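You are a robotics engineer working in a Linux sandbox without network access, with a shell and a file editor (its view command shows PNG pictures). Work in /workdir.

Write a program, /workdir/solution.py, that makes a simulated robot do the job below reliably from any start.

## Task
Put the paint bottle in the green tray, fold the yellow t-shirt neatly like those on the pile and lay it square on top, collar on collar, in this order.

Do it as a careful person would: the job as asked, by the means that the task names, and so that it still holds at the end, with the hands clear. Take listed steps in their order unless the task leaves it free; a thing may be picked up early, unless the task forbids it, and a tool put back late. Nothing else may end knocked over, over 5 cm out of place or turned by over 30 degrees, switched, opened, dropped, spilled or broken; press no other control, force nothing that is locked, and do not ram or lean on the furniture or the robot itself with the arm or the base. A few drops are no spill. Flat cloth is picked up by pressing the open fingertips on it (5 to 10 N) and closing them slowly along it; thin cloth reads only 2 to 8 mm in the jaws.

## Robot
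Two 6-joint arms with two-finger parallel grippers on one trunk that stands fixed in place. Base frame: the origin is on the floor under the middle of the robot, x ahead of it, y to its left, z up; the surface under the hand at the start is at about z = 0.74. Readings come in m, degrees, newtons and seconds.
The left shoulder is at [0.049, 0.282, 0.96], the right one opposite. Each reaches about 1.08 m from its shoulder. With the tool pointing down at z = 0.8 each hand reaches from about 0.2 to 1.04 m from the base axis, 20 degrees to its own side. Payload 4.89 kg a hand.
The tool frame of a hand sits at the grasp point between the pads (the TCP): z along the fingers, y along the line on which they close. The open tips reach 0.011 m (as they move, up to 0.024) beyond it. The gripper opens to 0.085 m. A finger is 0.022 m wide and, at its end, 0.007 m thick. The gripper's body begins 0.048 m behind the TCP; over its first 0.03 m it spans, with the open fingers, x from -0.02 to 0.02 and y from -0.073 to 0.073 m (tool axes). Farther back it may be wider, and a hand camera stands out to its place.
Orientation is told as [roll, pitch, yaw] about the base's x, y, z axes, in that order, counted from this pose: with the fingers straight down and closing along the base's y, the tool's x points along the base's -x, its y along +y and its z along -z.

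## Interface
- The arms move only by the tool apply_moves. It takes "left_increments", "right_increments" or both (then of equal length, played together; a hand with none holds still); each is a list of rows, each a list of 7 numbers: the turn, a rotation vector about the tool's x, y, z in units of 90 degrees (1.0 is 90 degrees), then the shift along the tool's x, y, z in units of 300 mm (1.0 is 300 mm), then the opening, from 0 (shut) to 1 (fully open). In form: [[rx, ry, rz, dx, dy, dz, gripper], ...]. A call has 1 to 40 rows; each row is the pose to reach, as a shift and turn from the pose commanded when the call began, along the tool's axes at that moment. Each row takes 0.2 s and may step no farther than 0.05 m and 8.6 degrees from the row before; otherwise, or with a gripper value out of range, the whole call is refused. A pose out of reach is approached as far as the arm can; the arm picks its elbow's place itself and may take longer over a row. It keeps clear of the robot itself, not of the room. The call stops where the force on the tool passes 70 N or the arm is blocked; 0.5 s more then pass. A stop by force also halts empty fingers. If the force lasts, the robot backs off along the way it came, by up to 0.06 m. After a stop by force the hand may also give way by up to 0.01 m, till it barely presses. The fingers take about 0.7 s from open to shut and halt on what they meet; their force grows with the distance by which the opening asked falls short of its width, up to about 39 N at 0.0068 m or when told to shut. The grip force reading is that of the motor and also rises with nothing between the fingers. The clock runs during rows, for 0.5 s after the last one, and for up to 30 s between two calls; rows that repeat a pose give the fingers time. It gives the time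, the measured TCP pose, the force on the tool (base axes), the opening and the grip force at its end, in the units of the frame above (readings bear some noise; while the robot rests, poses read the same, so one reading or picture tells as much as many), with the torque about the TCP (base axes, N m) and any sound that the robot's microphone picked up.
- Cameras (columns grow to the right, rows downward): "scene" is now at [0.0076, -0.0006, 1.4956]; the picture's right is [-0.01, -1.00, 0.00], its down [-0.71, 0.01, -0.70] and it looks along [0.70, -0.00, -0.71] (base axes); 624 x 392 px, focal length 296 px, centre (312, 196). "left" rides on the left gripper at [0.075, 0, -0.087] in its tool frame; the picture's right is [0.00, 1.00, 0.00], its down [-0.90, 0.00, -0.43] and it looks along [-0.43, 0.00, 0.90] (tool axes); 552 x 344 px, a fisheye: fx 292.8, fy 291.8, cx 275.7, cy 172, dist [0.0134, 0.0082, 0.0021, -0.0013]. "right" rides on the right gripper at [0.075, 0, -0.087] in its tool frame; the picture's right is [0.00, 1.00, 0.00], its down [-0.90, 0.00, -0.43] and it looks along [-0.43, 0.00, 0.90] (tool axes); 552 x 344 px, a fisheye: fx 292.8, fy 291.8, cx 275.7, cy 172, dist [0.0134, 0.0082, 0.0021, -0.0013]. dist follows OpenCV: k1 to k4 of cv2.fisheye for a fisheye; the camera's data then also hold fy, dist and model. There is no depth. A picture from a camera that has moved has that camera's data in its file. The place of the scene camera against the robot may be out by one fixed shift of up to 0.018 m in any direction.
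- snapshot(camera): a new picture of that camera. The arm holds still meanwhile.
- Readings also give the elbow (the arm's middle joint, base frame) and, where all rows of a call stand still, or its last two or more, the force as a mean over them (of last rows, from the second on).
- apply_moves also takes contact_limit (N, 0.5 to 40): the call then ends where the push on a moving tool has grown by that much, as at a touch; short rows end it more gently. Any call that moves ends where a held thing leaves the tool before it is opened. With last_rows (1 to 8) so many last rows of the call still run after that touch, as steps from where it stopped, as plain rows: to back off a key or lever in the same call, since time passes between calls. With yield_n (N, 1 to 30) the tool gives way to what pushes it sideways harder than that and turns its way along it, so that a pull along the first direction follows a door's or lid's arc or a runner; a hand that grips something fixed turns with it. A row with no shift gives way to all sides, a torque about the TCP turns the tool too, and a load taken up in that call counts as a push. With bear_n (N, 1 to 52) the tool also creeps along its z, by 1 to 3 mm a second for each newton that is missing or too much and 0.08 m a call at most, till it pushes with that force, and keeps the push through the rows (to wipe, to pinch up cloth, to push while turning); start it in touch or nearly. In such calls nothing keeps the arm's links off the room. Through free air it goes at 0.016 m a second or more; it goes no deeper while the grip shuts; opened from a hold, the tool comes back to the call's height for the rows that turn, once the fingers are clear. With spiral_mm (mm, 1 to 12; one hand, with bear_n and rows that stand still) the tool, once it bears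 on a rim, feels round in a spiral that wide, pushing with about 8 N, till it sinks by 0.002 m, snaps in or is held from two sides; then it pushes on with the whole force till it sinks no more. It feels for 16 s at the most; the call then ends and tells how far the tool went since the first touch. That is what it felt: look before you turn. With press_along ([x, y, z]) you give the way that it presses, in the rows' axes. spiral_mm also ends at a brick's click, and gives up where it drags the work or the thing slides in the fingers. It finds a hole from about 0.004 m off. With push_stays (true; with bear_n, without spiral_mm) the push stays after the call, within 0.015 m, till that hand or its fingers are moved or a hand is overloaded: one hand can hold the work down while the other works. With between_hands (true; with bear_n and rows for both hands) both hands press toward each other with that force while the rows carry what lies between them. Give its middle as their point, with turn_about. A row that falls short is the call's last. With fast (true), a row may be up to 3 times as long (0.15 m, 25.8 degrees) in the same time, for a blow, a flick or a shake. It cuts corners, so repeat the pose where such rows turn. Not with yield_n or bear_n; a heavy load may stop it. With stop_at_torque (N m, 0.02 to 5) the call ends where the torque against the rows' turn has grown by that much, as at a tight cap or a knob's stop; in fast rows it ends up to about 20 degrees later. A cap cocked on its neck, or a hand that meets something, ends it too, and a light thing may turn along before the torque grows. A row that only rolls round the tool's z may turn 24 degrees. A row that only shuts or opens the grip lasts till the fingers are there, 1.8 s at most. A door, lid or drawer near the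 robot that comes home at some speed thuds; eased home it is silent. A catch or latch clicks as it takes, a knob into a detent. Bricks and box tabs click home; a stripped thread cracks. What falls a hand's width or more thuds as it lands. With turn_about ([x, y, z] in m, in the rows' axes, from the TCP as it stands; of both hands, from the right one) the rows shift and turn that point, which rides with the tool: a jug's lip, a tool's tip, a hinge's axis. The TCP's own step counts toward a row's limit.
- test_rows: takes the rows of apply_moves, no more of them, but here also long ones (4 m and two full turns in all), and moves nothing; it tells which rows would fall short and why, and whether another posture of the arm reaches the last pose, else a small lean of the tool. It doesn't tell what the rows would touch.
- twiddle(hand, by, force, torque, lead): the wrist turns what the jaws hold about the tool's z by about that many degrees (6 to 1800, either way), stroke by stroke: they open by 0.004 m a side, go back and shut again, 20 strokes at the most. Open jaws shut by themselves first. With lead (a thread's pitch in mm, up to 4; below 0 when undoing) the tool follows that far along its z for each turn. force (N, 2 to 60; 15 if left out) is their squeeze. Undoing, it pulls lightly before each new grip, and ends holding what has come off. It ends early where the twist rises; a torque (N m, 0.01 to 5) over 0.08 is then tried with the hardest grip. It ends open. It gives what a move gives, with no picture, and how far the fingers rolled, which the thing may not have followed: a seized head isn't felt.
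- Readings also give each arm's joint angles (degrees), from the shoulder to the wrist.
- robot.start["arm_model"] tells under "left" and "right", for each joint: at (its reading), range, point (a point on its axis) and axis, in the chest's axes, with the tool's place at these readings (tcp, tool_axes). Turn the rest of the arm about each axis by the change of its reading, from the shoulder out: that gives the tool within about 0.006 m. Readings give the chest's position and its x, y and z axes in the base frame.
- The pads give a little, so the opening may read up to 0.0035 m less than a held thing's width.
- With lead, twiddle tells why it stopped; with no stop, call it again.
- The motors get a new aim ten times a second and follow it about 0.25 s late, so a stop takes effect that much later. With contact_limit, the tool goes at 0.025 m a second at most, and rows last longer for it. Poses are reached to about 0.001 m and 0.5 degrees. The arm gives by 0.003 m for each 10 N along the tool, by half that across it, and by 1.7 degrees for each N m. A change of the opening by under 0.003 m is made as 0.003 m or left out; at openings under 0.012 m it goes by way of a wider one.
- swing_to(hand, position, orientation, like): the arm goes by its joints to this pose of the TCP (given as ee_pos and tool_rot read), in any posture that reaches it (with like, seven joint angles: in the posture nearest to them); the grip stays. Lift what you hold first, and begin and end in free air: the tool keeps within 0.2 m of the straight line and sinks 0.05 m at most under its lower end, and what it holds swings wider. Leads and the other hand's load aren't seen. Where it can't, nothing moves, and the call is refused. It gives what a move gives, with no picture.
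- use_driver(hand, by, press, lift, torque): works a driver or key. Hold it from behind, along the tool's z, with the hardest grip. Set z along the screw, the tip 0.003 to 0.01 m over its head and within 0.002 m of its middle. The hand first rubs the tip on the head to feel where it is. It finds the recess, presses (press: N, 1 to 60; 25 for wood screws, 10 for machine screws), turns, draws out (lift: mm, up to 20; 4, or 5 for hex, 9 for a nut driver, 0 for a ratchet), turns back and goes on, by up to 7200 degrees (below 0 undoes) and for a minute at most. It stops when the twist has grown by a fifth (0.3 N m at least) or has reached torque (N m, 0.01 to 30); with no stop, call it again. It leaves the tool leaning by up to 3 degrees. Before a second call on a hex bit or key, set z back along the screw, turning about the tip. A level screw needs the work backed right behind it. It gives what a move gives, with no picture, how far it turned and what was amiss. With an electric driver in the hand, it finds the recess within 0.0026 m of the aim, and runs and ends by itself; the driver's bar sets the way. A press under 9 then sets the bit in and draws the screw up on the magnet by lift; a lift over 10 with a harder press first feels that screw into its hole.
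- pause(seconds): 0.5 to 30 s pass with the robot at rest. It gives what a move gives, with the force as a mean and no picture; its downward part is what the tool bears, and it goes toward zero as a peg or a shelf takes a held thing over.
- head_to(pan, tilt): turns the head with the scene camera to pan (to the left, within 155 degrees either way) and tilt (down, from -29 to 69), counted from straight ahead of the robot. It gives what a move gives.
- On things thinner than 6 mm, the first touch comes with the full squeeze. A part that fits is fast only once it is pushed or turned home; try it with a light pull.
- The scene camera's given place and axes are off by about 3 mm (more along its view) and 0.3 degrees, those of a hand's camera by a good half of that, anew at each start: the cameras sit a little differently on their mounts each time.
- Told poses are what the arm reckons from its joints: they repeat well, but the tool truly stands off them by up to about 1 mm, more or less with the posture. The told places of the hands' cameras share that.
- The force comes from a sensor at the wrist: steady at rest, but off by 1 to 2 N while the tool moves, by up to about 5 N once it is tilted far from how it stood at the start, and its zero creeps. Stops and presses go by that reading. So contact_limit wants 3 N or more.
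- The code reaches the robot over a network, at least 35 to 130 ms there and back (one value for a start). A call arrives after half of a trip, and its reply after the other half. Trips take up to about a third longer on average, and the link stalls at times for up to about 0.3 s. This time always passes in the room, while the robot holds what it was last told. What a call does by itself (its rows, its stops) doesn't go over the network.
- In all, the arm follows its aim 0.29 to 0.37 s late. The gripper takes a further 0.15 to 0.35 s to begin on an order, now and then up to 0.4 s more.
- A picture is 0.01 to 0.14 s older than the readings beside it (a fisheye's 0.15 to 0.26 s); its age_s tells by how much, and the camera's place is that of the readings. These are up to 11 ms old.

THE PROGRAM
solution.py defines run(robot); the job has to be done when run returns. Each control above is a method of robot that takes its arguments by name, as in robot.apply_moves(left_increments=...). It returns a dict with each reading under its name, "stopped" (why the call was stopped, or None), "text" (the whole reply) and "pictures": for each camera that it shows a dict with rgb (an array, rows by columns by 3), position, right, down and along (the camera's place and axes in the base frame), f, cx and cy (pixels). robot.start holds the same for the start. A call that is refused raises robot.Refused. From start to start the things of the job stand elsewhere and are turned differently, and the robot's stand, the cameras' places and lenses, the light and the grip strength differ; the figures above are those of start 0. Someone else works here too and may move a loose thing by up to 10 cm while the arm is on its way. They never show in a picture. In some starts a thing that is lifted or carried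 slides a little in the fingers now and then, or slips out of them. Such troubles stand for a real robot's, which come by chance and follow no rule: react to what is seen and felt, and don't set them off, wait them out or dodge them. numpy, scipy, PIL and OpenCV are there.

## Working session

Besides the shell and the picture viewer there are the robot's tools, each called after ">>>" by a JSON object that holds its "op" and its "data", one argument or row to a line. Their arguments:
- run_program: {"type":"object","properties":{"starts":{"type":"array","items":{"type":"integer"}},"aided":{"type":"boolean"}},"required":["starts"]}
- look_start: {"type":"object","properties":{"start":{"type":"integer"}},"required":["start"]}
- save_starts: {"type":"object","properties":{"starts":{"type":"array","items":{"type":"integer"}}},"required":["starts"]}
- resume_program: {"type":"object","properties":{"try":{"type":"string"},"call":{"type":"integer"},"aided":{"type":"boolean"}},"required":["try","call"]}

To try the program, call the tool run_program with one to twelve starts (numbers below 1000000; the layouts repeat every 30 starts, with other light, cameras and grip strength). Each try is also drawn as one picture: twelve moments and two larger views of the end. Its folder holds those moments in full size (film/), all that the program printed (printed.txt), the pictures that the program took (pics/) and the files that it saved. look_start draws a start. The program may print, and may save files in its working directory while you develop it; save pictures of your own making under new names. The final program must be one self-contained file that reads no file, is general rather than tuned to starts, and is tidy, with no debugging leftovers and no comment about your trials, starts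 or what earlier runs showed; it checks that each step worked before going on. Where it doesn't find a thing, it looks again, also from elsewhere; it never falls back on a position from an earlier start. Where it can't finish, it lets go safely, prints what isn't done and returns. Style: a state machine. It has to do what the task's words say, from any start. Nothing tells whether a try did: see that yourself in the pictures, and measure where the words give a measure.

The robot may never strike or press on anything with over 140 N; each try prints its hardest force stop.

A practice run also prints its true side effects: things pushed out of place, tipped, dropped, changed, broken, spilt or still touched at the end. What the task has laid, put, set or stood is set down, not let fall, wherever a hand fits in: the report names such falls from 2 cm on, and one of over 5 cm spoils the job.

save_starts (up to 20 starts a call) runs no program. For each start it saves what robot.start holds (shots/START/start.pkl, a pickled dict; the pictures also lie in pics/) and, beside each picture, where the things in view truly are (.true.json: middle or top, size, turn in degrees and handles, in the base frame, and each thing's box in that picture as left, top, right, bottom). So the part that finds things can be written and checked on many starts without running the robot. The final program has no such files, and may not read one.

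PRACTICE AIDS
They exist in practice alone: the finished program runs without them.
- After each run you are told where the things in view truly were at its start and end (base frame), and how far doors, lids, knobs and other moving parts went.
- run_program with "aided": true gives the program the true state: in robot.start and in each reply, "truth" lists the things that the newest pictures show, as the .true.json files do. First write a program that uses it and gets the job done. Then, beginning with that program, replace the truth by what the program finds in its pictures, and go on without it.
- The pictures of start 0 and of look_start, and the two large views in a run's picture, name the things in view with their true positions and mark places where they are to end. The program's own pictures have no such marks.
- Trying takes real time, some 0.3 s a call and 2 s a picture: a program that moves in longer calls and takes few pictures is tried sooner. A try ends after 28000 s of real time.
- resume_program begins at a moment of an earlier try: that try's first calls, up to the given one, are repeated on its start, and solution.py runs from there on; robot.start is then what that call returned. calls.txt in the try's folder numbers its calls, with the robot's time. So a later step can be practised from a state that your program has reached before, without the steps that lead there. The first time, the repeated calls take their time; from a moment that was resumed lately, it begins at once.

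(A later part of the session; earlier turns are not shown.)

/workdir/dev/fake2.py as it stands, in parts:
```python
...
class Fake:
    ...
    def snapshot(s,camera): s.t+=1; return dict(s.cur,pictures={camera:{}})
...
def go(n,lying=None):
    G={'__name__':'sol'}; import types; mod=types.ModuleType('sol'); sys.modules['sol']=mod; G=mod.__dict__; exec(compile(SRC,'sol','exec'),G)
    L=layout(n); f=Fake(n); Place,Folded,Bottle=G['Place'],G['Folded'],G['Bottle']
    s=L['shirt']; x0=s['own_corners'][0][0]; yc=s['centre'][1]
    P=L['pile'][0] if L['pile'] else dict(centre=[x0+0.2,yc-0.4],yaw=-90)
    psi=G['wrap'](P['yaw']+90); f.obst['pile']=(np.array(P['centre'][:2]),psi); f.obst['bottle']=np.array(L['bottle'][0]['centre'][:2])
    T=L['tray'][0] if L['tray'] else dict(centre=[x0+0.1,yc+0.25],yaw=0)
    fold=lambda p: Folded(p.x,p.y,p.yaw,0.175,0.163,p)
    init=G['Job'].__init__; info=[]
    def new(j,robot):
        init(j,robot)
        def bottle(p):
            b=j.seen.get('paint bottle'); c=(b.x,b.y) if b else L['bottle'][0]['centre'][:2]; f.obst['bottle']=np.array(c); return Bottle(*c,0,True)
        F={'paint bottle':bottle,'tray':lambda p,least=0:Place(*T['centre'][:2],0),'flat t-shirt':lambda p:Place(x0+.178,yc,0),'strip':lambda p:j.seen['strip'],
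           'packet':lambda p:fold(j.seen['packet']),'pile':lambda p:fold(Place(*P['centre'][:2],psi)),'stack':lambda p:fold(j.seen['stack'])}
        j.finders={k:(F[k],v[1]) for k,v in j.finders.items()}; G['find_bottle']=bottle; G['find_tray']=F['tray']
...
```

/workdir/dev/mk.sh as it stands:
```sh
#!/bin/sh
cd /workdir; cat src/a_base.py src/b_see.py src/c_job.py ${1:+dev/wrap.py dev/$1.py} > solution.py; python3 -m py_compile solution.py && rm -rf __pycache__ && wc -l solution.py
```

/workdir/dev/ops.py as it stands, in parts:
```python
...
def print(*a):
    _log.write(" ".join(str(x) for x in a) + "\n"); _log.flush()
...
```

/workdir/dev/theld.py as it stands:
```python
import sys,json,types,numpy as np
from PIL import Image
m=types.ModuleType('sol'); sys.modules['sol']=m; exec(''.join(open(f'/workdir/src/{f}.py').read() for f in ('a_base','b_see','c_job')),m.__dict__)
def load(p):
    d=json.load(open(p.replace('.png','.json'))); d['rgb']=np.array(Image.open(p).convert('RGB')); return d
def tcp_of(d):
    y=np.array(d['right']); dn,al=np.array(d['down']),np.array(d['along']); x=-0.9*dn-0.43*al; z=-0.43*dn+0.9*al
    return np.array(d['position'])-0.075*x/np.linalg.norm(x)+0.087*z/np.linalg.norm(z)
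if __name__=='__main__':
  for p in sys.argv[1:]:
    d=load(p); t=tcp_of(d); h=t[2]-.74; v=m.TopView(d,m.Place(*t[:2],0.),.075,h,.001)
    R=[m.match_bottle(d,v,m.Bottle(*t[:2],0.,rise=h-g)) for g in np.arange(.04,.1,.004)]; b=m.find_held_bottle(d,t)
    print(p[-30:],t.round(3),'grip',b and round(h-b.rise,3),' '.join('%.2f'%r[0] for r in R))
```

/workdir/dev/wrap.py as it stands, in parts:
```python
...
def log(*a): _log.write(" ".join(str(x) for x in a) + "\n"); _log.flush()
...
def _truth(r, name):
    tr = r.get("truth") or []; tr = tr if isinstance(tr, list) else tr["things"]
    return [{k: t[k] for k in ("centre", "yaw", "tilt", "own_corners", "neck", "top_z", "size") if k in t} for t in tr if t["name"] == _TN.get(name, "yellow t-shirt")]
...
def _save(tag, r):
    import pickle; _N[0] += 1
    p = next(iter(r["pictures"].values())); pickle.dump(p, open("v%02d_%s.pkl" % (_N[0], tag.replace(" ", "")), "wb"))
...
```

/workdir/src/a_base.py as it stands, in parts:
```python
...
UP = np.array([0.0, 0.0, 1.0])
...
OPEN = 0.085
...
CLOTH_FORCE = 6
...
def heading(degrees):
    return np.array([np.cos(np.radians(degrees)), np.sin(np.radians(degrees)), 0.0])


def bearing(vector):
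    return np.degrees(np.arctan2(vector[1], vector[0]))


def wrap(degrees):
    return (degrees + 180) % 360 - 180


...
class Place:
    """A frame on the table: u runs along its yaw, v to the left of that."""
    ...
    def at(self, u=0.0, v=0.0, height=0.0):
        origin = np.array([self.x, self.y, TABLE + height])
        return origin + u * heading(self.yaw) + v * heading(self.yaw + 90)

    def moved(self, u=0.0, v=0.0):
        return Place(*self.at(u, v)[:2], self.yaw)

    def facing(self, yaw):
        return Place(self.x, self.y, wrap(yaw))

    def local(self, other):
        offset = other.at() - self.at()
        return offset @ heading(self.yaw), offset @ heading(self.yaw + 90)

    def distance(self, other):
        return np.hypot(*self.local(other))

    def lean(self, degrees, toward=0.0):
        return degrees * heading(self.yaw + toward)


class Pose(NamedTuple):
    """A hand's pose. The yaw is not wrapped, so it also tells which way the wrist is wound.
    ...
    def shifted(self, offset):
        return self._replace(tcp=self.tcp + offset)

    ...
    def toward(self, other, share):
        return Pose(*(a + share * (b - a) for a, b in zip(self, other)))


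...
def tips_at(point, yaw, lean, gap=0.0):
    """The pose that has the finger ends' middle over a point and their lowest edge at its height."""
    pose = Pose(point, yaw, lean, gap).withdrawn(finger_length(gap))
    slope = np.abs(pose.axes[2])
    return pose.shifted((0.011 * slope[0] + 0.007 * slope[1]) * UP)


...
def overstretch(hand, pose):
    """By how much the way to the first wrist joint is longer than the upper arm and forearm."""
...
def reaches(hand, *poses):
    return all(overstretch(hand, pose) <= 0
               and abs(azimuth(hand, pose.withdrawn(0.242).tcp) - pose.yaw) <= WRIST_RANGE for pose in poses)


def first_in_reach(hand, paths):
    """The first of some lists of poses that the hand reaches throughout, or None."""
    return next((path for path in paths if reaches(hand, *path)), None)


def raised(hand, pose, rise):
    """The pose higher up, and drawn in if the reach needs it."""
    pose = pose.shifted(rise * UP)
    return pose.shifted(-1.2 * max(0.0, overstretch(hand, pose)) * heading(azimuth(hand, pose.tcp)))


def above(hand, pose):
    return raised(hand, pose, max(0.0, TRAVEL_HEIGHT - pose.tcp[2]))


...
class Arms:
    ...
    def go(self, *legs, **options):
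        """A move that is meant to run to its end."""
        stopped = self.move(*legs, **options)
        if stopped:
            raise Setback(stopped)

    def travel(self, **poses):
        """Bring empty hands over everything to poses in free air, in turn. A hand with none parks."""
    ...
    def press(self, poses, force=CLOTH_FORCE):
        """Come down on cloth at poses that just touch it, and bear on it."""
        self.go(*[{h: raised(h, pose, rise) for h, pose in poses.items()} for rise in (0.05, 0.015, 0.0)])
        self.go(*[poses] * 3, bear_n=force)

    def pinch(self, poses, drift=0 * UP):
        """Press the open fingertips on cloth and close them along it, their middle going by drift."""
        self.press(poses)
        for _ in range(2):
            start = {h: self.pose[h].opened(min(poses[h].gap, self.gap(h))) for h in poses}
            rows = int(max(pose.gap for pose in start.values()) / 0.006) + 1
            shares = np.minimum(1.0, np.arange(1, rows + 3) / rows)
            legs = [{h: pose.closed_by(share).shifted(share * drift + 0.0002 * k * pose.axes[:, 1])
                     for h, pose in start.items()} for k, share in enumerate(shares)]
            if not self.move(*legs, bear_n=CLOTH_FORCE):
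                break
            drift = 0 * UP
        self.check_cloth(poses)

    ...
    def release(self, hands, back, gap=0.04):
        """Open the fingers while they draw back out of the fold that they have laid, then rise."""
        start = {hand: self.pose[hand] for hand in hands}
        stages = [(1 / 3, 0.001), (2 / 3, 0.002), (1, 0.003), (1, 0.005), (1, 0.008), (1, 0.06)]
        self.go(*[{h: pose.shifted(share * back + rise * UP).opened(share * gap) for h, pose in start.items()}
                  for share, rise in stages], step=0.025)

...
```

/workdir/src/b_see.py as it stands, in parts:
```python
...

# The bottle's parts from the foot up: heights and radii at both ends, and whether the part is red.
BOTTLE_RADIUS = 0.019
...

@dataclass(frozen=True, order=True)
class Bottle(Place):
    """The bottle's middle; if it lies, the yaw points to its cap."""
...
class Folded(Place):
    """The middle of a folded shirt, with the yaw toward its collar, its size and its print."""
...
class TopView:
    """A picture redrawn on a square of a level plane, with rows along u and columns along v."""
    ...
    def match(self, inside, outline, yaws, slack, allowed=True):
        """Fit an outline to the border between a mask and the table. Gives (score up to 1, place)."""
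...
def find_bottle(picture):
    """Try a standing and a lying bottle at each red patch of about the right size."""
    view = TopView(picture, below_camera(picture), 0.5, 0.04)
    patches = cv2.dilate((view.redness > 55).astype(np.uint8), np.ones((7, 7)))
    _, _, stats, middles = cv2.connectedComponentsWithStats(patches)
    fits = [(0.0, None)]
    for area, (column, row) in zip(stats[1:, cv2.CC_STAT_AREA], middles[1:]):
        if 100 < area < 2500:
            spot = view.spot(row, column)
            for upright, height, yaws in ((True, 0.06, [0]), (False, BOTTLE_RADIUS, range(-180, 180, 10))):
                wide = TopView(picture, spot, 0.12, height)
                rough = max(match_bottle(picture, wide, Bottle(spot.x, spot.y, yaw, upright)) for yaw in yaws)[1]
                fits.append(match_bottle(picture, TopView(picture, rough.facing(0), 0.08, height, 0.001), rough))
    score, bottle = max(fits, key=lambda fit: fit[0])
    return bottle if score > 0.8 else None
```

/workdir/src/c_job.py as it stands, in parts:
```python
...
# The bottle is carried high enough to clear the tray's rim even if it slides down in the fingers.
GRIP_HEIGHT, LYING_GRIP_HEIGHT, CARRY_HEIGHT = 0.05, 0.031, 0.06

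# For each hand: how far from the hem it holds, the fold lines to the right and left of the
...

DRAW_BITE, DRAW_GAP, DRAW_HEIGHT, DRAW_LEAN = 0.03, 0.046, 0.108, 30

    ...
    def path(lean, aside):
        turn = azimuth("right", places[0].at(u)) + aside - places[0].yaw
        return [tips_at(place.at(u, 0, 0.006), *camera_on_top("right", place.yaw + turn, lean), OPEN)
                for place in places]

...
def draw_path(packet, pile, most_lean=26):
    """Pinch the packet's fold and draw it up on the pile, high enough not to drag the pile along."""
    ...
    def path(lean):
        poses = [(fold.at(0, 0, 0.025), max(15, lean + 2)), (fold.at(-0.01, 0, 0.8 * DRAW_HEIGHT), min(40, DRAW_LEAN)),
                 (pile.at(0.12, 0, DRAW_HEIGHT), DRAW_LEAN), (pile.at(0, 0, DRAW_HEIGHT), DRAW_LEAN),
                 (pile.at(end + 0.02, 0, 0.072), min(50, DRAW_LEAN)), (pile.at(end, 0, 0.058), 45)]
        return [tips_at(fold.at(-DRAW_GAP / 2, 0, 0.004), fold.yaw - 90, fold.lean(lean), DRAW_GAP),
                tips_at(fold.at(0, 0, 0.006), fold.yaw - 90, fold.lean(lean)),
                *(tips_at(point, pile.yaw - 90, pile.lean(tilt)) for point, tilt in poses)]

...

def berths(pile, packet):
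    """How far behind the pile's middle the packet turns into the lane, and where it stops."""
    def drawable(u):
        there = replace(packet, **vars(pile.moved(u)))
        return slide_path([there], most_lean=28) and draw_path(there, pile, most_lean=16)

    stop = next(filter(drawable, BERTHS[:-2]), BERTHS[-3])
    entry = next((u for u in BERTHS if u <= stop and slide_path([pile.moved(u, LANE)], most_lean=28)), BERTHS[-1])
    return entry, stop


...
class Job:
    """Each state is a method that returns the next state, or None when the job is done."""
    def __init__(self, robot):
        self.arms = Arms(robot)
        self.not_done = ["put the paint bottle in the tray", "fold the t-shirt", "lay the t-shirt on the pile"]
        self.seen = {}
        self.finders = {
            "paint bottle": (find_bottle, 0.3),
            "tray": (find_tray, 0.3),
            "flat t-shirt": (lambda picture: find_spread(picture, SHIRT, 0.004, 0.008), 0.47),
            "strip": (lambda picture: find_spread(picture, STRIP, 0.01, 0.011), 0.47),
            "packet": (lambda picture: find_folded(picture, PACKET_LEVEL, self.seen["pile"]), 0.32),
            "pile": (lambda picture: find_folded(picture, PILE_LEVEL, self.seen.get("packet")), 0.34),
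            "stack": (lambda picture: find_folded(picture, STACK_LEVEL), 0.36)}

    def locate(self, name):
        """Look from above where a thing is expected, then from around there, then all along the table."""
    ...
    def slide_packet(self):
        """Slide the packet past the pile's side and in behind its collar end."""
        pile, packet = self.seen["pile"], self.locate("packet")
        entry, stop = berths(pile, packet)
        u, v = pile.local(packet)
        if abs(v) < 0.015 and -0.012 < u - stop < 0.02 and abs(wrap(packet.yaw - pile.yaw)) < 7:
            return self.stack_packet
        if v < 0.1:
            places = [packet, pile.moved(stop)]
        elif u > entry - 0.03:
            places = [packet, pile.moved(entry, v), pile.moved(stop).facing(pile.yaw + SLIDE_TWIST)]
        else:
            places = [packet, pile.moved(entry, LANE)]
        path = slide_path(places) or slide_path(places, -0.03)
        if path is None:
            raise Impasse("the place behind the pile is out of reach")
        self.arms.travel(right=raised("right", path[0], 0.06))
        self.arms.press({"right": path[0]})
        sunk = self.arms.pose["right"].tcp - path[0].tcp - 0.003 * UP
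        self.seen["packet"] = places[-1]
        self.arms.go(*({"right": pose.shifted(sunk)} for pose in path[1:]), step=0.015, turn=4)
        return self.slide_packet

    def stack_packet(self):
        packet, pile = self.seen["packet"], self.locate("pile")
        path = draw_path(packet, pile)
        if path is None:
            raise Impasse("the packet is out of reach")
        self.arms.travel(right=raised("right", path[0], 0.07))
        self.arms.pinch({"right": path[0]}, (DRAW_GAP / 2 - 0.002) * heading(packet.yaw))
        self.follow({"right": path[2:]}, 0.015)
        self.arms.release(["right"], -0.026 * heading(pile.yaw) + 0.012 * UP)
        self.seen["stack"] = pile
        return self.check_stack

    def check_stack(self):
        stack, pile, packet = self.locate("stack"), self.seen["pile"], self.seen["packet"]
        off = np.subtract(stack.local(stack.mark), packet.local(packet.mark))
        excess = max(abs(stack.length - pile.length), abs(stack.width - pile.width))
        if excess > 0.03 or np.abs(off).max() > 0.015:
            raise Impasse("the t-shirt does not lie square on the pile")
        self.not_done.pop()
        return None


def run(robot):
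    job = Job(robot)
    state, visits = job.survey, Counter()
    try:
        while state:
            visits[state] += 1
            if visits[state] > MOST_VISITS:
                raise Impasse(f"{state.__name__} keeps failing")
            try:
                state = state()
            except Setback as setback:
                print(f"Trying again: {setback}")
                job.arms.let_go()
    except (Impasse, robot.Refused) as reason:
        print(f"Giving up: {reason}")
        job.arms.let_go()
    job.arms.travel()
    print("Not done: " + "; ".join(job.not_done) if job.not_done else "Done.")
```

```bash
cd /workdir; python3 - <<'E'
p='src/b_see.py'; s=open(p).read()
a=s.index("# The bottle's parts"); b=s.index("@dataclass(frozen=True, order=True)\nclass Bottle")
s=s[:a]+'''# The bottle's parts from the foot up: heights and radii at both ends, and how red the part is.
# The label covers only a share of the body.
BOTTLE_RADIUS = 0.019
BOTTLE_PARTS = [((0.0, 0.012), (0.019, 0.019), 1.0), ((0.012, 0.061), (0.0195, 0.0195), 0.35),
                ((0.061, 0.066), (0.019, 0.019), 1.0), ((0.066, 0.082), (0.019, 0.013), 1.0),
                ((0.082, 0.1), (0.013, 0.013), 0.0)]


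'''+s[b:]
s=s.replace("return bottle if score > 0.8 else None","return bottle if score > 0.74 else None")
open(p,'w').write(s)
p='src/c_job.py'; s=open(p).read()
s=s.replace("0.05, 0.031, 0.06\n","0.05, 0.031, 0.055\n")
open(p,'w').write(s)
E
cat > dev/v25.py <<'E'
def F(x, y, yaw, L, W): return Folded(x, y, yaw, L, W, Place(x, y, yaw))
def survey(s):
    s.seen.update(pile=F(.888, -.3563, 17.44, .172, .159), packet=F(1.0816, -.2925, 11.45, .185, .169)); return s.stack_packet
Job.survey = survey
def watch(s, tag):
    r = s.arms.robot.snapshot(camera="left"); _save(tag, r); log("W", tag, s.arms.reading["right_ee_pos"], s.arms.reading["right_force"], [t["centre"] for t in _truth(r, "pile")])
def stack_packet(s):
    packet, pile = s.seen["packet"], s.seen["pile"]; path = draw_path(packet, pile)
    eye = next(p for p in (Pose(pile.at(0.11, d, 0.11), pile.yaw - 90, pile.lean(70, -90), OPEN) for d in np.arange(0.24, 0.5, 0.01)) if reaches("left", p, above("left", p)))
    log("eye", eye)
    s.arms.travel(right=raised("right", path[0], 0.07), left=eye); watch(s, "w")
    s.arms.pinch({"right": path[0]}, (DRAW_GAP / 2 - 0.002) * heading(packet.yaw)); watch(s, "w")
    for pose in path[2:]:
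        a = s.arms.pose["right"]; n = int(np.linalg.norm(a.tcp - pose.tcp) / 0.03) + 1
        for k in range(n): s.arms.go({"right": a.toward(pose, (k + 1) / n)}, step=0.015); watch(s, "w")
    s.arms.release(["right"], -0.026 * heading(pile.yaw) + 0.012 * UP); watch(s, "w")
    s.seen["stack"] = pile; s.locate("stack")
Job.stack_packet = stack_packet
E
dev/mk.sh v25; python3 - <<'E'
import sys; sys.path.insert(0,'/workdir/dev')
from theld import *
pile=m.Place(.888,-.3563,17.44)
for d in np.arange(.24,.5,.02):
    p=m.Pose(pile.at(0.11,d,0.11),pile.yaw-90,pile.lean(70,-90),.085); print(round(d,2),p.tcp.round(2),round(m.overstretch('left',p),3),m.reaches('left',p,m.above('left',p)))
E
```

```text
914 solution.py
0.24 [ 0.92 -0.09  0.85] -0.027 True
0.26 [ 0.92 -0.08  0.85] -0.041 True
0.28 [ 0.91 -0.06  0.85] -0.054 True
0.3 [ 0.9  -0.04  0.85] -0.068 True
0.32 [ 0.9  -0.02  0.85] -0.081 True
0.34 [0.89 0.   0.85] -0.094 True
0.36 [0.89 0.02 0.85] -0.107 True
0.38 [0.88 0.04 0.85] -0.12 True
0.4 [0.87 0.06 0.85] -0.133 True
0.42 [0.87 0.08 0.85] -0.145 True
0.44 [0.86 0.1  0.85] -0.157 True
0.46 [0.86 0.12 0.85] -0.169 True
0.48 [0.85 0.13 0.85] -0.18 True
```

>>> {"op": "resume_program", "data": {
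  "try": "022_start2443",
  "call": 81,
  "aided": true
}}

```text
start 2443: the program ran to its end; ended at 259 s after 40 calls; force stops 0; side effects: none; picture: runs/025_start2443/film.png
truly, at the start (base frame, m): paint bottle middle [0.74, -0.209, 0.79], turned -101.0 degrees; green tray inside top [0.746, 0.192, 0.744], turned -105.0 degrees; yellow t-shirt middle [0.849, -0.025, 0.742], its own corners (two of the hem, then the upper outer ends) [[0.667, 0.109, 0.742], [0.666, -0.16, 0.745], [0.936, -0.235, 0.743], [0.937, 0.184, 0.743]], the middle of its top edge [1.01, -0.025, 0.742], 100% lying open; green tray middle [0.746, 0.192, 0.75], turned -105.0 degrees; folded yellow t-shirt middle [0.89, -0.357, 0.77], turned -71.0 degrees; folded yellow t-shirt middle [0.886, -0.35, 0.75], turned -74.0 degrees
truly, at the end (base frame, m): paint bottle middle [0.743, 0.195, 0.794], turned -74.0 degrees; green tray inside top [0.746, 0.192, 0.744], turned -105.0 degrees; yellow t-shirt middle [0.881, -0.367, 0.792], its own corners (two of the hem, then the upper outer ends) [[0.957, -0.311, 0.787], [0.956, -0.406, 0.788], [0.906, -0.323, 0.798], [0.926, -0.358, 0.785]], the middle of its top edge [0.969, -0.35, 0.78], 29% lying open; folded yellow t-shirt middle [0.847, -0.363, 0.75], turned -70.0 degrees; paint pot strip middle [0.81, 0.7, 0.748], turned -12.0 degrees; folded yellow t-shirt middle [0.875, -0.365, 0.77], turned -70.0 degrees; green tray middle [0.746, 0.192, 0.75], turned -105.0 degrees
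Not done: put the paint bottle in the tray; fold the t-shirt; lay the t-shirt on the pile
```

```bash
cd /workdir; grep "^W" runs/025_start2443/log.txt | cut -c1-150; cat > dev/wv.py <<'E'
import sys,glob,pickle,numpy as np,cv2
from PIL import Image
fs=sorted(glob.glob(f'/workdir/runs/{sys.argv[1]}*/v*_w.pkl')); T=[]
for i,f in enumerate(fs):
    im=np.ascontiguousarray(pickle.load(open(f,'rb'))['rgb'][::-1,::-1][90:270,130:430]); im=cv2.resize(im,None,fx=1.35,fy=1.35,interpolation=cv2.INTER_CUBIC); cv2.putText(im,str(i),(4,16),0,.6,(0,0,0),2); T.append(im)
T+=[T[0]*0]*(-len(T)%4)
Image.fromarray(np.vstack([np.hstack(T[i:i+4]) for i in range(0,len(T),4)])).save('/workdir/pics/o.png')
E
python3 dev/wv.py 025
```

```text
W w [0.9931, -0.3106, 0.8361] [-0.3, -0.9, 1.0] [[0.89, -0.357, 0.77], [0.886, -0.35, 0.75]]
W w [1.015, -0.3053, 0.7685] [-2.0, -0.3, 4.6] [[0.876, -0.364, 0.77], [0.847, -0.363, 0.75]]
W w [1.0148, -0.3069, 0.7877] [-0.3, 0.1, 1.1] [[0.876, -0.364, 0.77], [0.847, -0.363, 0.75]]
W w [1.0103, -0.3089, 0.8073] [-0.4, -1.4, 1.4] [[0.876, -0.364, 0.77], [0.847, -0.363, 0.75]]
W w [1.0046, -0.3095, 0.828] [-0.1, -1.1, 1.7] [[0.876, -0.364, 0.77], [0.847, -0.363, 0.75]]
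W w [0.9997, -0.3112, 0.848] [-0.1, -1.6, 1.9] [[0.876, -0.364, 0.77], [0.847, -0.363, 0.75]]
W w [0.9914, -0.3246, 0.8698] [0.0, -1.3, 1.9] [[0.876, -0.364, 0.77], [0.847, -0.363, 0.75]]
W w [0.9631, -0.334, 0.8697] [0.0, -1.0, 2.3] [[0.876, -0.364, 0.77], [0.847, -0.363, 0.75]]
W w [0.9346, -0.3426, 0.8698] [0.0, -1.3, 2.2] [[0.876, -0.364, 0.77], [0.847, -0.363, 0.75]]
W w [0.9062, -0.3517, 0.8703] [0.4, -1.0, 1.8] [[0.876, -0.364, 0.77], [0.847, -0.363, 0.75]]
W w [0.8774, -0.3612, 0.8695] [-0.1, -1.4, 2.2] [[0.875, -0.365, 0.77], [0.847, -0.363, 0.75]]
W w [0.8609, -0.3663, 0.8583] [0.2, -0.9, 2.3] [[0.875, -0.365, 0.77], [0.847, -0.363, 0.75]]
W w [0.8452, -0.371, 0.8468] [0.2, -1.1, 2.1] [[0.875, -0.365, 0.77], [0.847, -0.363, 0.75]]
W w [0.8287, -0.3763, 0.8349] [0.4, -1.2, 2.3] [[0.875, -0.365, 0.77], [0.847, -0.363, 0.75]]
W w [0.8054, -0.384, 0.8179] [0.2, -1.3, 3.9] [[0.847, -0.363, 0.75], [0.875, -0.365, 0.77]]
W w [0.7799, -0.3917, 0.8897] [-0.3, -2.2, 3.2] [[0.847, -0.363, 0.75], [0.875, -0.365, 0.77]]
```

View /workdir/pics/o.png

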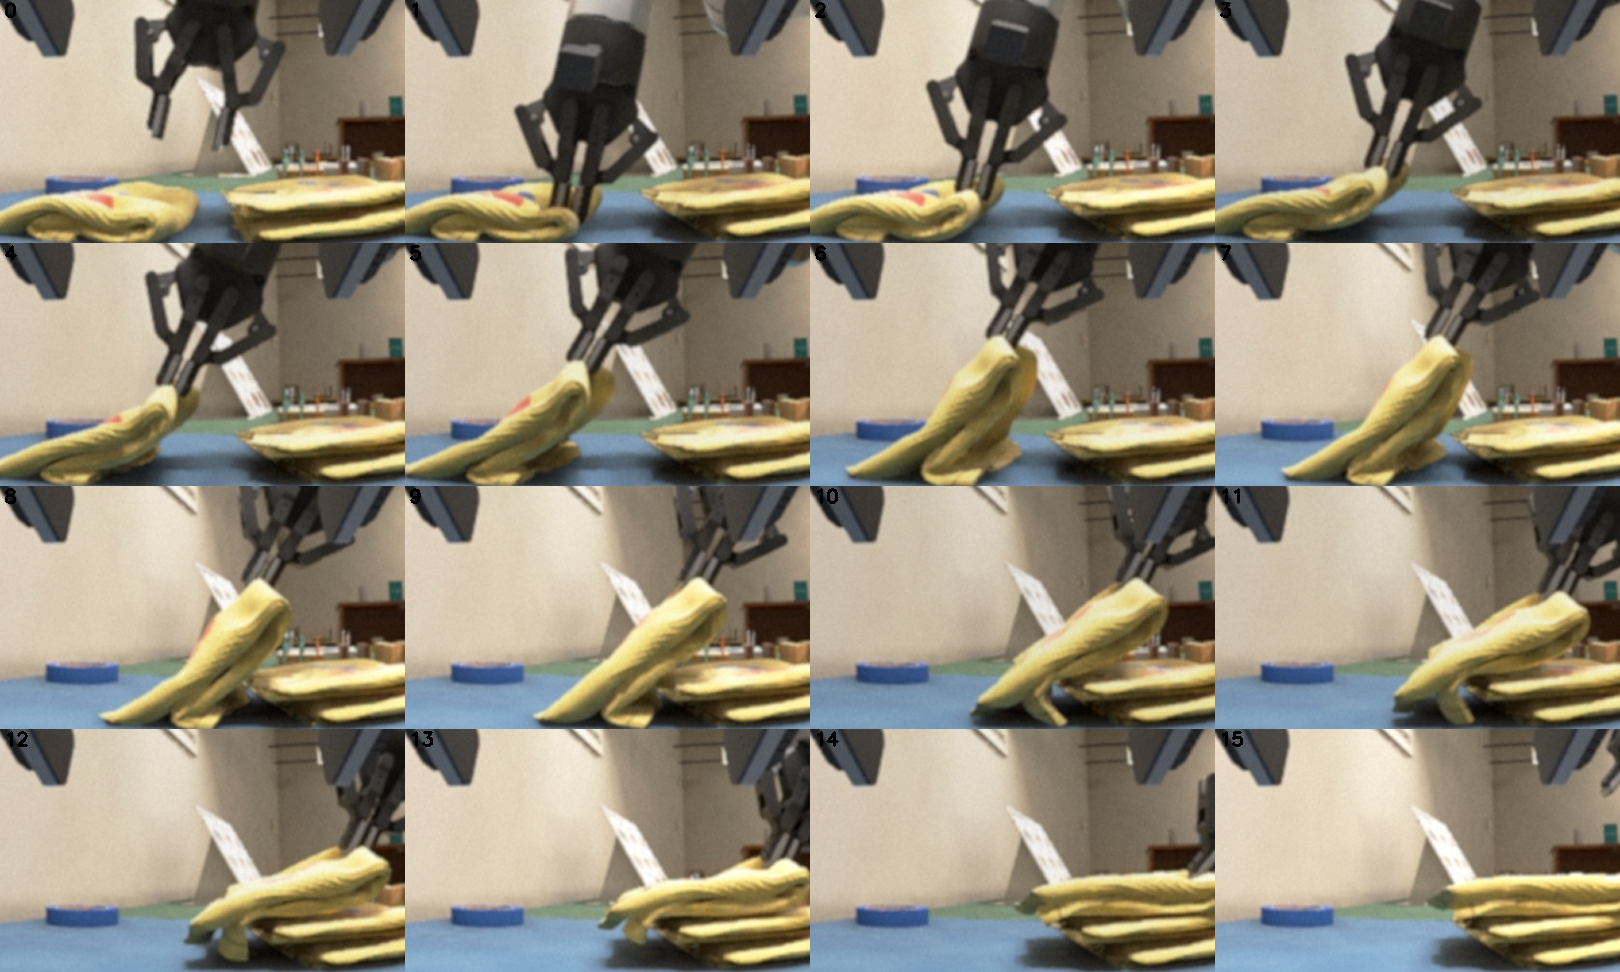

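```bash
cd /workdir
for n in 2533 2577 2650; do grep "check_stack" runs/023_start$n/log.txt | grep -v side_look | cut -c1-125; done
cat > /tmp/pr.py <<'E'
import sys; sys.path.insert(0,'/workdir/dev')
from theld import *
import glob,pickle,re,ast,cv2
def print2(pic,mark,height):
    v=m.TopView(pic,mark.moved(0.012),0.065,height,0.001); out=[]
    for tint,side in ((v.warmth,1),(v.blueness,-1)):
        win=(v.v*side>0)&(np.abs(v.v)<0.06)&(np.abs(v.u)<0.04); base=np.median(tint[win]); top=np.percentile(tint[win],95)
        w=np.clip((tint-base)/(top-base)-0.35,0,0.3)*win; out.append(v.place.at((w*v.u).sum()/w.sum(),(w*v.v).sum()/w.sum()))
    return m.Place(*((out[0]+out[1])/2)[:2],m.wrap(m.bearing(out[0]-out[1])-90))
R={}
for r in sorted(glob.glob('/workdir/runs/02[23]_*')):
    for l in open(r+'/log.txt'):
        k=re.match(r'SEE \S+ \(\d+ s\) (\d+) (stack|pile|packet) x=.*?TRUE (\[.*?\}\])',l)
        if not k: continue
        d=pickle.load(open(r+'/v%02d_%s.pkl'%(int(k[1]),k[2]),'rb')); t=ast.literal_eval(k[3]); h=dict(stack=m.STACK_LEVEL,pile=m.PILE_LEVEL,packet=m.PACKET_LEVEL)[k[2]]
        x,y,yaw,L,W,mx,my,myaw=map(float,re.findall(r'=(-?[\d.]+)',l)[:8]); a=m.Place(mx,my,myaw); b=print2(d,a,h+.008); o=m.Place(x,y,yaw)
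        if k[2]=='pile': R.setdefault('pile',[]).append([*o.local(a),(a.yaw-yaw)/1e3,*o.local(b),(b.yaw-yaw)/1e3,(yaw-max(t,key=lambda q:q['centre'][2])['yaw']-90)/1e3])
        else:
            n=m.Place(*t[0]['neck'][:2],0); R.setdefault(k[2],[]).append([*a.local(n),*b.local(n),*o.local(n),*o.local(b),(b.yaw-yaw)/1e3])
for k,v in R.items(): v=np.array(v)*1e3; print(k,len(v),'\n mean',v.mean(0).round(1),'\n sd  ',v.std(0).round(1))
E
python3 /tmp/pr.py
```

```text
  mv 244.7 check_stack>press None | r [0.8266, -0.3768, 0.8211] [0.3, -8.1, 17.7] F[0.1, -0.8, -0.6] g0.0197 
  mv 246.0 check_stack>press None | r [0.8268, -0.376, 0.8148] [0.3, -8.1, 17.7] F[0.3, -0.9, -0.2] g0.0197 
  mv 270.2 check_stack>press None | r [0.838, -0.3729, 0.8163] [-0.2, -8.0, 17.7] F[0.5, -0.8, 0.5] g0.0507 
  mv 271.5 check_stack>press None | r [0.838, -0.373, 0.8135] [-0.2, -8.0, 17.6] F[0.4, -0.3, 1.2] g0.0507 
  mv 273.6 check_stack None | r [0.8383, -0.3729, 0.8073] [-0.2, -8.0, 17.6] F[0.2, -0.4, 1.2] g0.0748 
  mv 219.5 check_stack>press None | r [0.8264, -0.4797, 0.8213] [0.3, -7.8, -5.5] F[-0.3, -0.4, 0.2] g0.0201 
  mv 220.7 check_stack>press None | r [0.8265, -0.4793, 0.8153] [0.3, -7.8, -5.5] F[-0.3, -0.6, 0.3] g0.0201 
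  mv 243.8 check_stack>press None | r [0.8385, -0.4804, 0.8166] [0.1, -8.1, -5.2] F[0.2, 0.0, 0.5] g0.05 
  mv 245.1 check_stack>press None | r [0.8384, -0.4807, 0.814] [0.1, -8.1, -5.2] F[0.2, -0.5, 1.1] g0.05 
  mv 247.2 check_stack None | r [0.839, -0.4806, 0.8074] [0.1, -8.0, -5.2] F[0.0, 0.0, 1.0] g0.0751 
  mv 248.9 check_stack>press None | r [0.7972, -0.4904, 0.8216] [0.1, -8.1, -24.3] F[0.5, 0.1, 0.8] g0.0195 
  mv 250.2 check_stack>press None | r [0.7981, -0.4907, 0.8163] [0.1, -8.1, -24.3] F[0.3, 0.7, 1.3] g0.0195 
  mv 273.2 check_stack>press None | r [0.8075, -0.4952, 0.816] [0.0, -8.0, -24.2] F[0.2, 0.2, 1.0] g0.0504 
  mv 274.5 check_stack>press None | r [0.8076, -0.4951, 0.8147] [0.0, -8.0, -24.2] F[0.1, 0.0, 1.5] g0.0504 
  mv 276.6 check_stack None | r [0.8083, -0.4953, 0.8085] [0.0, -8.0, -24.2] F[-0.3, 0.3, 1.3] g0.0749 
packet 93 
 mean [ 99.8  -4.1  90.3  -2.1  78.6   4.6 -11.7   4.1   1.7] 
 sd   [2.8 2.8 2.9 3.4 2.7 4.5 2.3 3.7 2.5]
pile 46 
 mean [-28.    6.1   2.  -20.2   5.8   2.9  -1.1] 
 sd   [0.4 0.5 0.6 1.  0.4 1.4 0.3]
stack 57 
 mean [108.1  -3.9  98.5  -3.6  82.7   1.7 -15.9   3.    1.4] 
 sd   [2.3 3.5 2.3 2.9 5.1 7.5 5.6 4.5 2.6]
```

```bash
cd /workdir; python3 - <<'E'
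p='src/a_base.py'; s=open(p).read()
s=s.replace('''    def pinch(self, poses, drift=0 * UP):''','''    def stroke(self, path, force=CLOTH_FORCE):
        """Press the right hand's fingers on cloth and take them along a path at that depth."""
        self.travel(right=raised("right", path[0], 0.06))
        self.press({"right": path[0]}, force)
        sunk = self.pose["right"].tcp - path[0].tcp - 0.0005 * force * UP
        self.go(*({"right": pose.shifted(sunk)} for pose in path), step=0.015, turn=4)

    def pinch(self, poses, drift=0 * UP):''')
open(p,'w').write(s)
p='src/c_job.py'; s=open(p).read()
s=s.replace("= 0.03, 0.046, 0.108, 30","= 0.03, 0.034, 0.108, 30\n\n# Where a shirt's middle lies from its print, and how high the stack is under a press.\nPRINT_BACK, PRINT_ASIDE, PRINT_TWIST, STACK_TOP = 0.027, 0.002, 2, 0.049")
s=s.replace('''        self.arms.travel(right=raised("right", path[0], 0.06))
        self.arms.press({"right": path[0]})
        sunk = self.arms.pose["right"].tcp - path[0].tcp - 0.003 * UP
        self.seen["packet"] = places[-1]
        self.arms.go(*({"right": pose.shifted(sunk)} for pose in path[1:]), step=0.015, turn=4)
''','''        self.seen["packet"] = places[-1]
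        self.arms.stroke(path)
''')
s=s.replace('''def berths(pile, packet):''','''def stack_path(stops):
    """The right hand across the stack at each of some places and openings."""
    return first_in_reach("right", ([tips_at(place.at(height=STACK_TOP), place.yaw, place.lean(lean), gap)
                                     for place, gap in stops] for lean in range(6, 40, 2)))


def berths(pile, packet):''')
a=s.index("        return self.check_stack\n"); b=s.index("    def check_stack")
s=s[:a]+'''        return self.square_stack

    def square_stack(self):
        """Slide the shirt on the pile till collar lies on collar."""
        mark, pile = self.locate("stack").mark, self.seen["pile"]
        shirt = mark.facing(mark.yaw - PRINT_TWIST).moved(PRINT_BACK, -PRINT_ASIDE)
        off = max(shirt.moved(u).distance(pile.moved(u)) for u in (-0.05, 0.08))
        if off < 0.008 or self.visits[self.square_stack] > 3:
            return self.smooth_stack
        self.arms.stroke(stack_path([(shirt.moved(0.01), OPEN), (pile.moved(0.01), OPEN)]), 3)
        return self.square_stack

    def smooth_stack(self):
        """Spread the fingers lightly over the ridge that the pinch has left."""
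        ridge = self.seen["pile"].moved(-0.05)
        self.arms.stroke(stack_path([(ridge, gap) for gap in np.arange(0.045, 0.076, 0.005)]), 1.5)
        return self.check_stack

'''+s[b:]
s=s.replace("        self.seen = {}\n","        self.seen, self.visits = {}, Counter()\n")
s=s.replace("    state, visits = job.survey, Counter()\n","    state = job.survey\n").replace("            visits[state] += 1\n            if visits[state]","            job.visits[state] += 1\n            if job.visits[state]")
open(p,'w').write(s)
p='dev/fake2.py'; s=open(p).read()
s=s.replace("fold=lambda p: Folded(p.x,p.y,p.yaw,0.175,0.163,p)","fold=lambda p: Folded(p.x,p.y,p.yaw,0.175,0.163,Place(p.x,p.y,p.yaw).moved(-.02,.01))")
open(p,'w').write(s)
E
cat > dev/v26.py <<'E'
def F(x, y, yaw, L, W): return Folded(x, y, yaw, L, W, Place(x, y, yaw).moved(-.016, .005))
def survey(s):
    s.seen.update(pile=F(.888, -.3563, 17.44, .172, .159), packet=F(1.0816, -.2925, 11.45, .185, .169)); s.locate("packet"); return s.stack_packet
Job.survey = survey
E
python3 dev/fake2.py 13 27 10 21 7 | cut -c1-200; dev/mk.sh v26
```

```text
13 t=279 calls=74 B r45 | shift -0.008 lean 16 | (0.21, 0.21) | slide() 30 | slide() 34 | draw 16 | Done.
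27 t=260 calls=75 B r45 | shift -0.012 lean 8 | (0.195, 0.21) | slide() 38 | TAPE -0.003 | draw 18 | Done.
10 t=278 calls=76 B r45 | shift -0.000 lean 8 | (0.195, 0.225) | slide() 38 | TAPE 0.009 | draw 12 | Done.
21 t=289 calls=76 B r45 | shift -0.000 lean 8 | (0.225, 0.225) | slide() 26 | draw 8 | Done.
7 t=275 calls=74 B r45 | shift -0.000 lean 8 | (0.225, 0.225) | slide() 26 | draw 8 | Done.
929 solution.py
```

>>> {"op": "resume_program", "data": {
  "try": "022_start2443",
  "call": 81,
  "aided": true
}}

```text
start 2443: the program ran to its end; ended at 282 s after 30 calls; force stops 0; side effects: none; picture: runs/026_start2443/film.png
truly, at the start (base frame, m): paint bottle middle [0.74, -0.209, 0.79], turned -101.0 degrees; green tray inside top [0.746, 0.192, 0.744], turned -105.0 degrees; yellow t-shirt middle [0.849, -0.025, 0.742], its own corners (two of the hem, then the upper outer ends) [[0.667, 0.109, 0.742], [0.666, -0.16, 0.745], [0.936, -0.235, 0.743], [0.937, 0.184, 0.743]], the middle of its top edge [1.01, -0.025, 0.742], 100% lying open; green tray middle [0.746, 0.192, 0.75], turned -105.0 degrees; folded yellow t-shirt middle [0.89, -0.357, 0.77], turned -71.0 degrees; folded yellow t-shirt middle [0.886, -0.35, 0.75], turned -74.0 degrees
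truly, at the end (base frame, m): paint bottle middle [0.743, 0.195, 0.794], turned -74.0 degrees; green tray inside top [0.746, 0.192, 0.744], turned -105.0 degrees; yellow t-shirt middle [0.882, -0.366, 0.791], its own corners (two of the hem, then the upper outer ends) [[0.954, -0.307, 0.789], [0.958, -0.407, 0.789], [0.906, -0.321, 0.795], [0.927, -0.357, 0.785]], the middle of its top edge [0.967, -0.341, 0.783], 29% lying open; paint pot strip middle [0.81, 0.7, 0.748], turned -12.0 degrees; folded yellow t-shirt middle [0.888, -0.358, 0.77], turned -71.0 degrees; folded yellow t-shirt middle [0.885, -0.35, 0.75], turned -74.0 degrees; green tray middle [0.746, 0.192, 0.75], turned -105.0 degrees
Not done: put the paint bottle in the tray; fold the t-shirt
```

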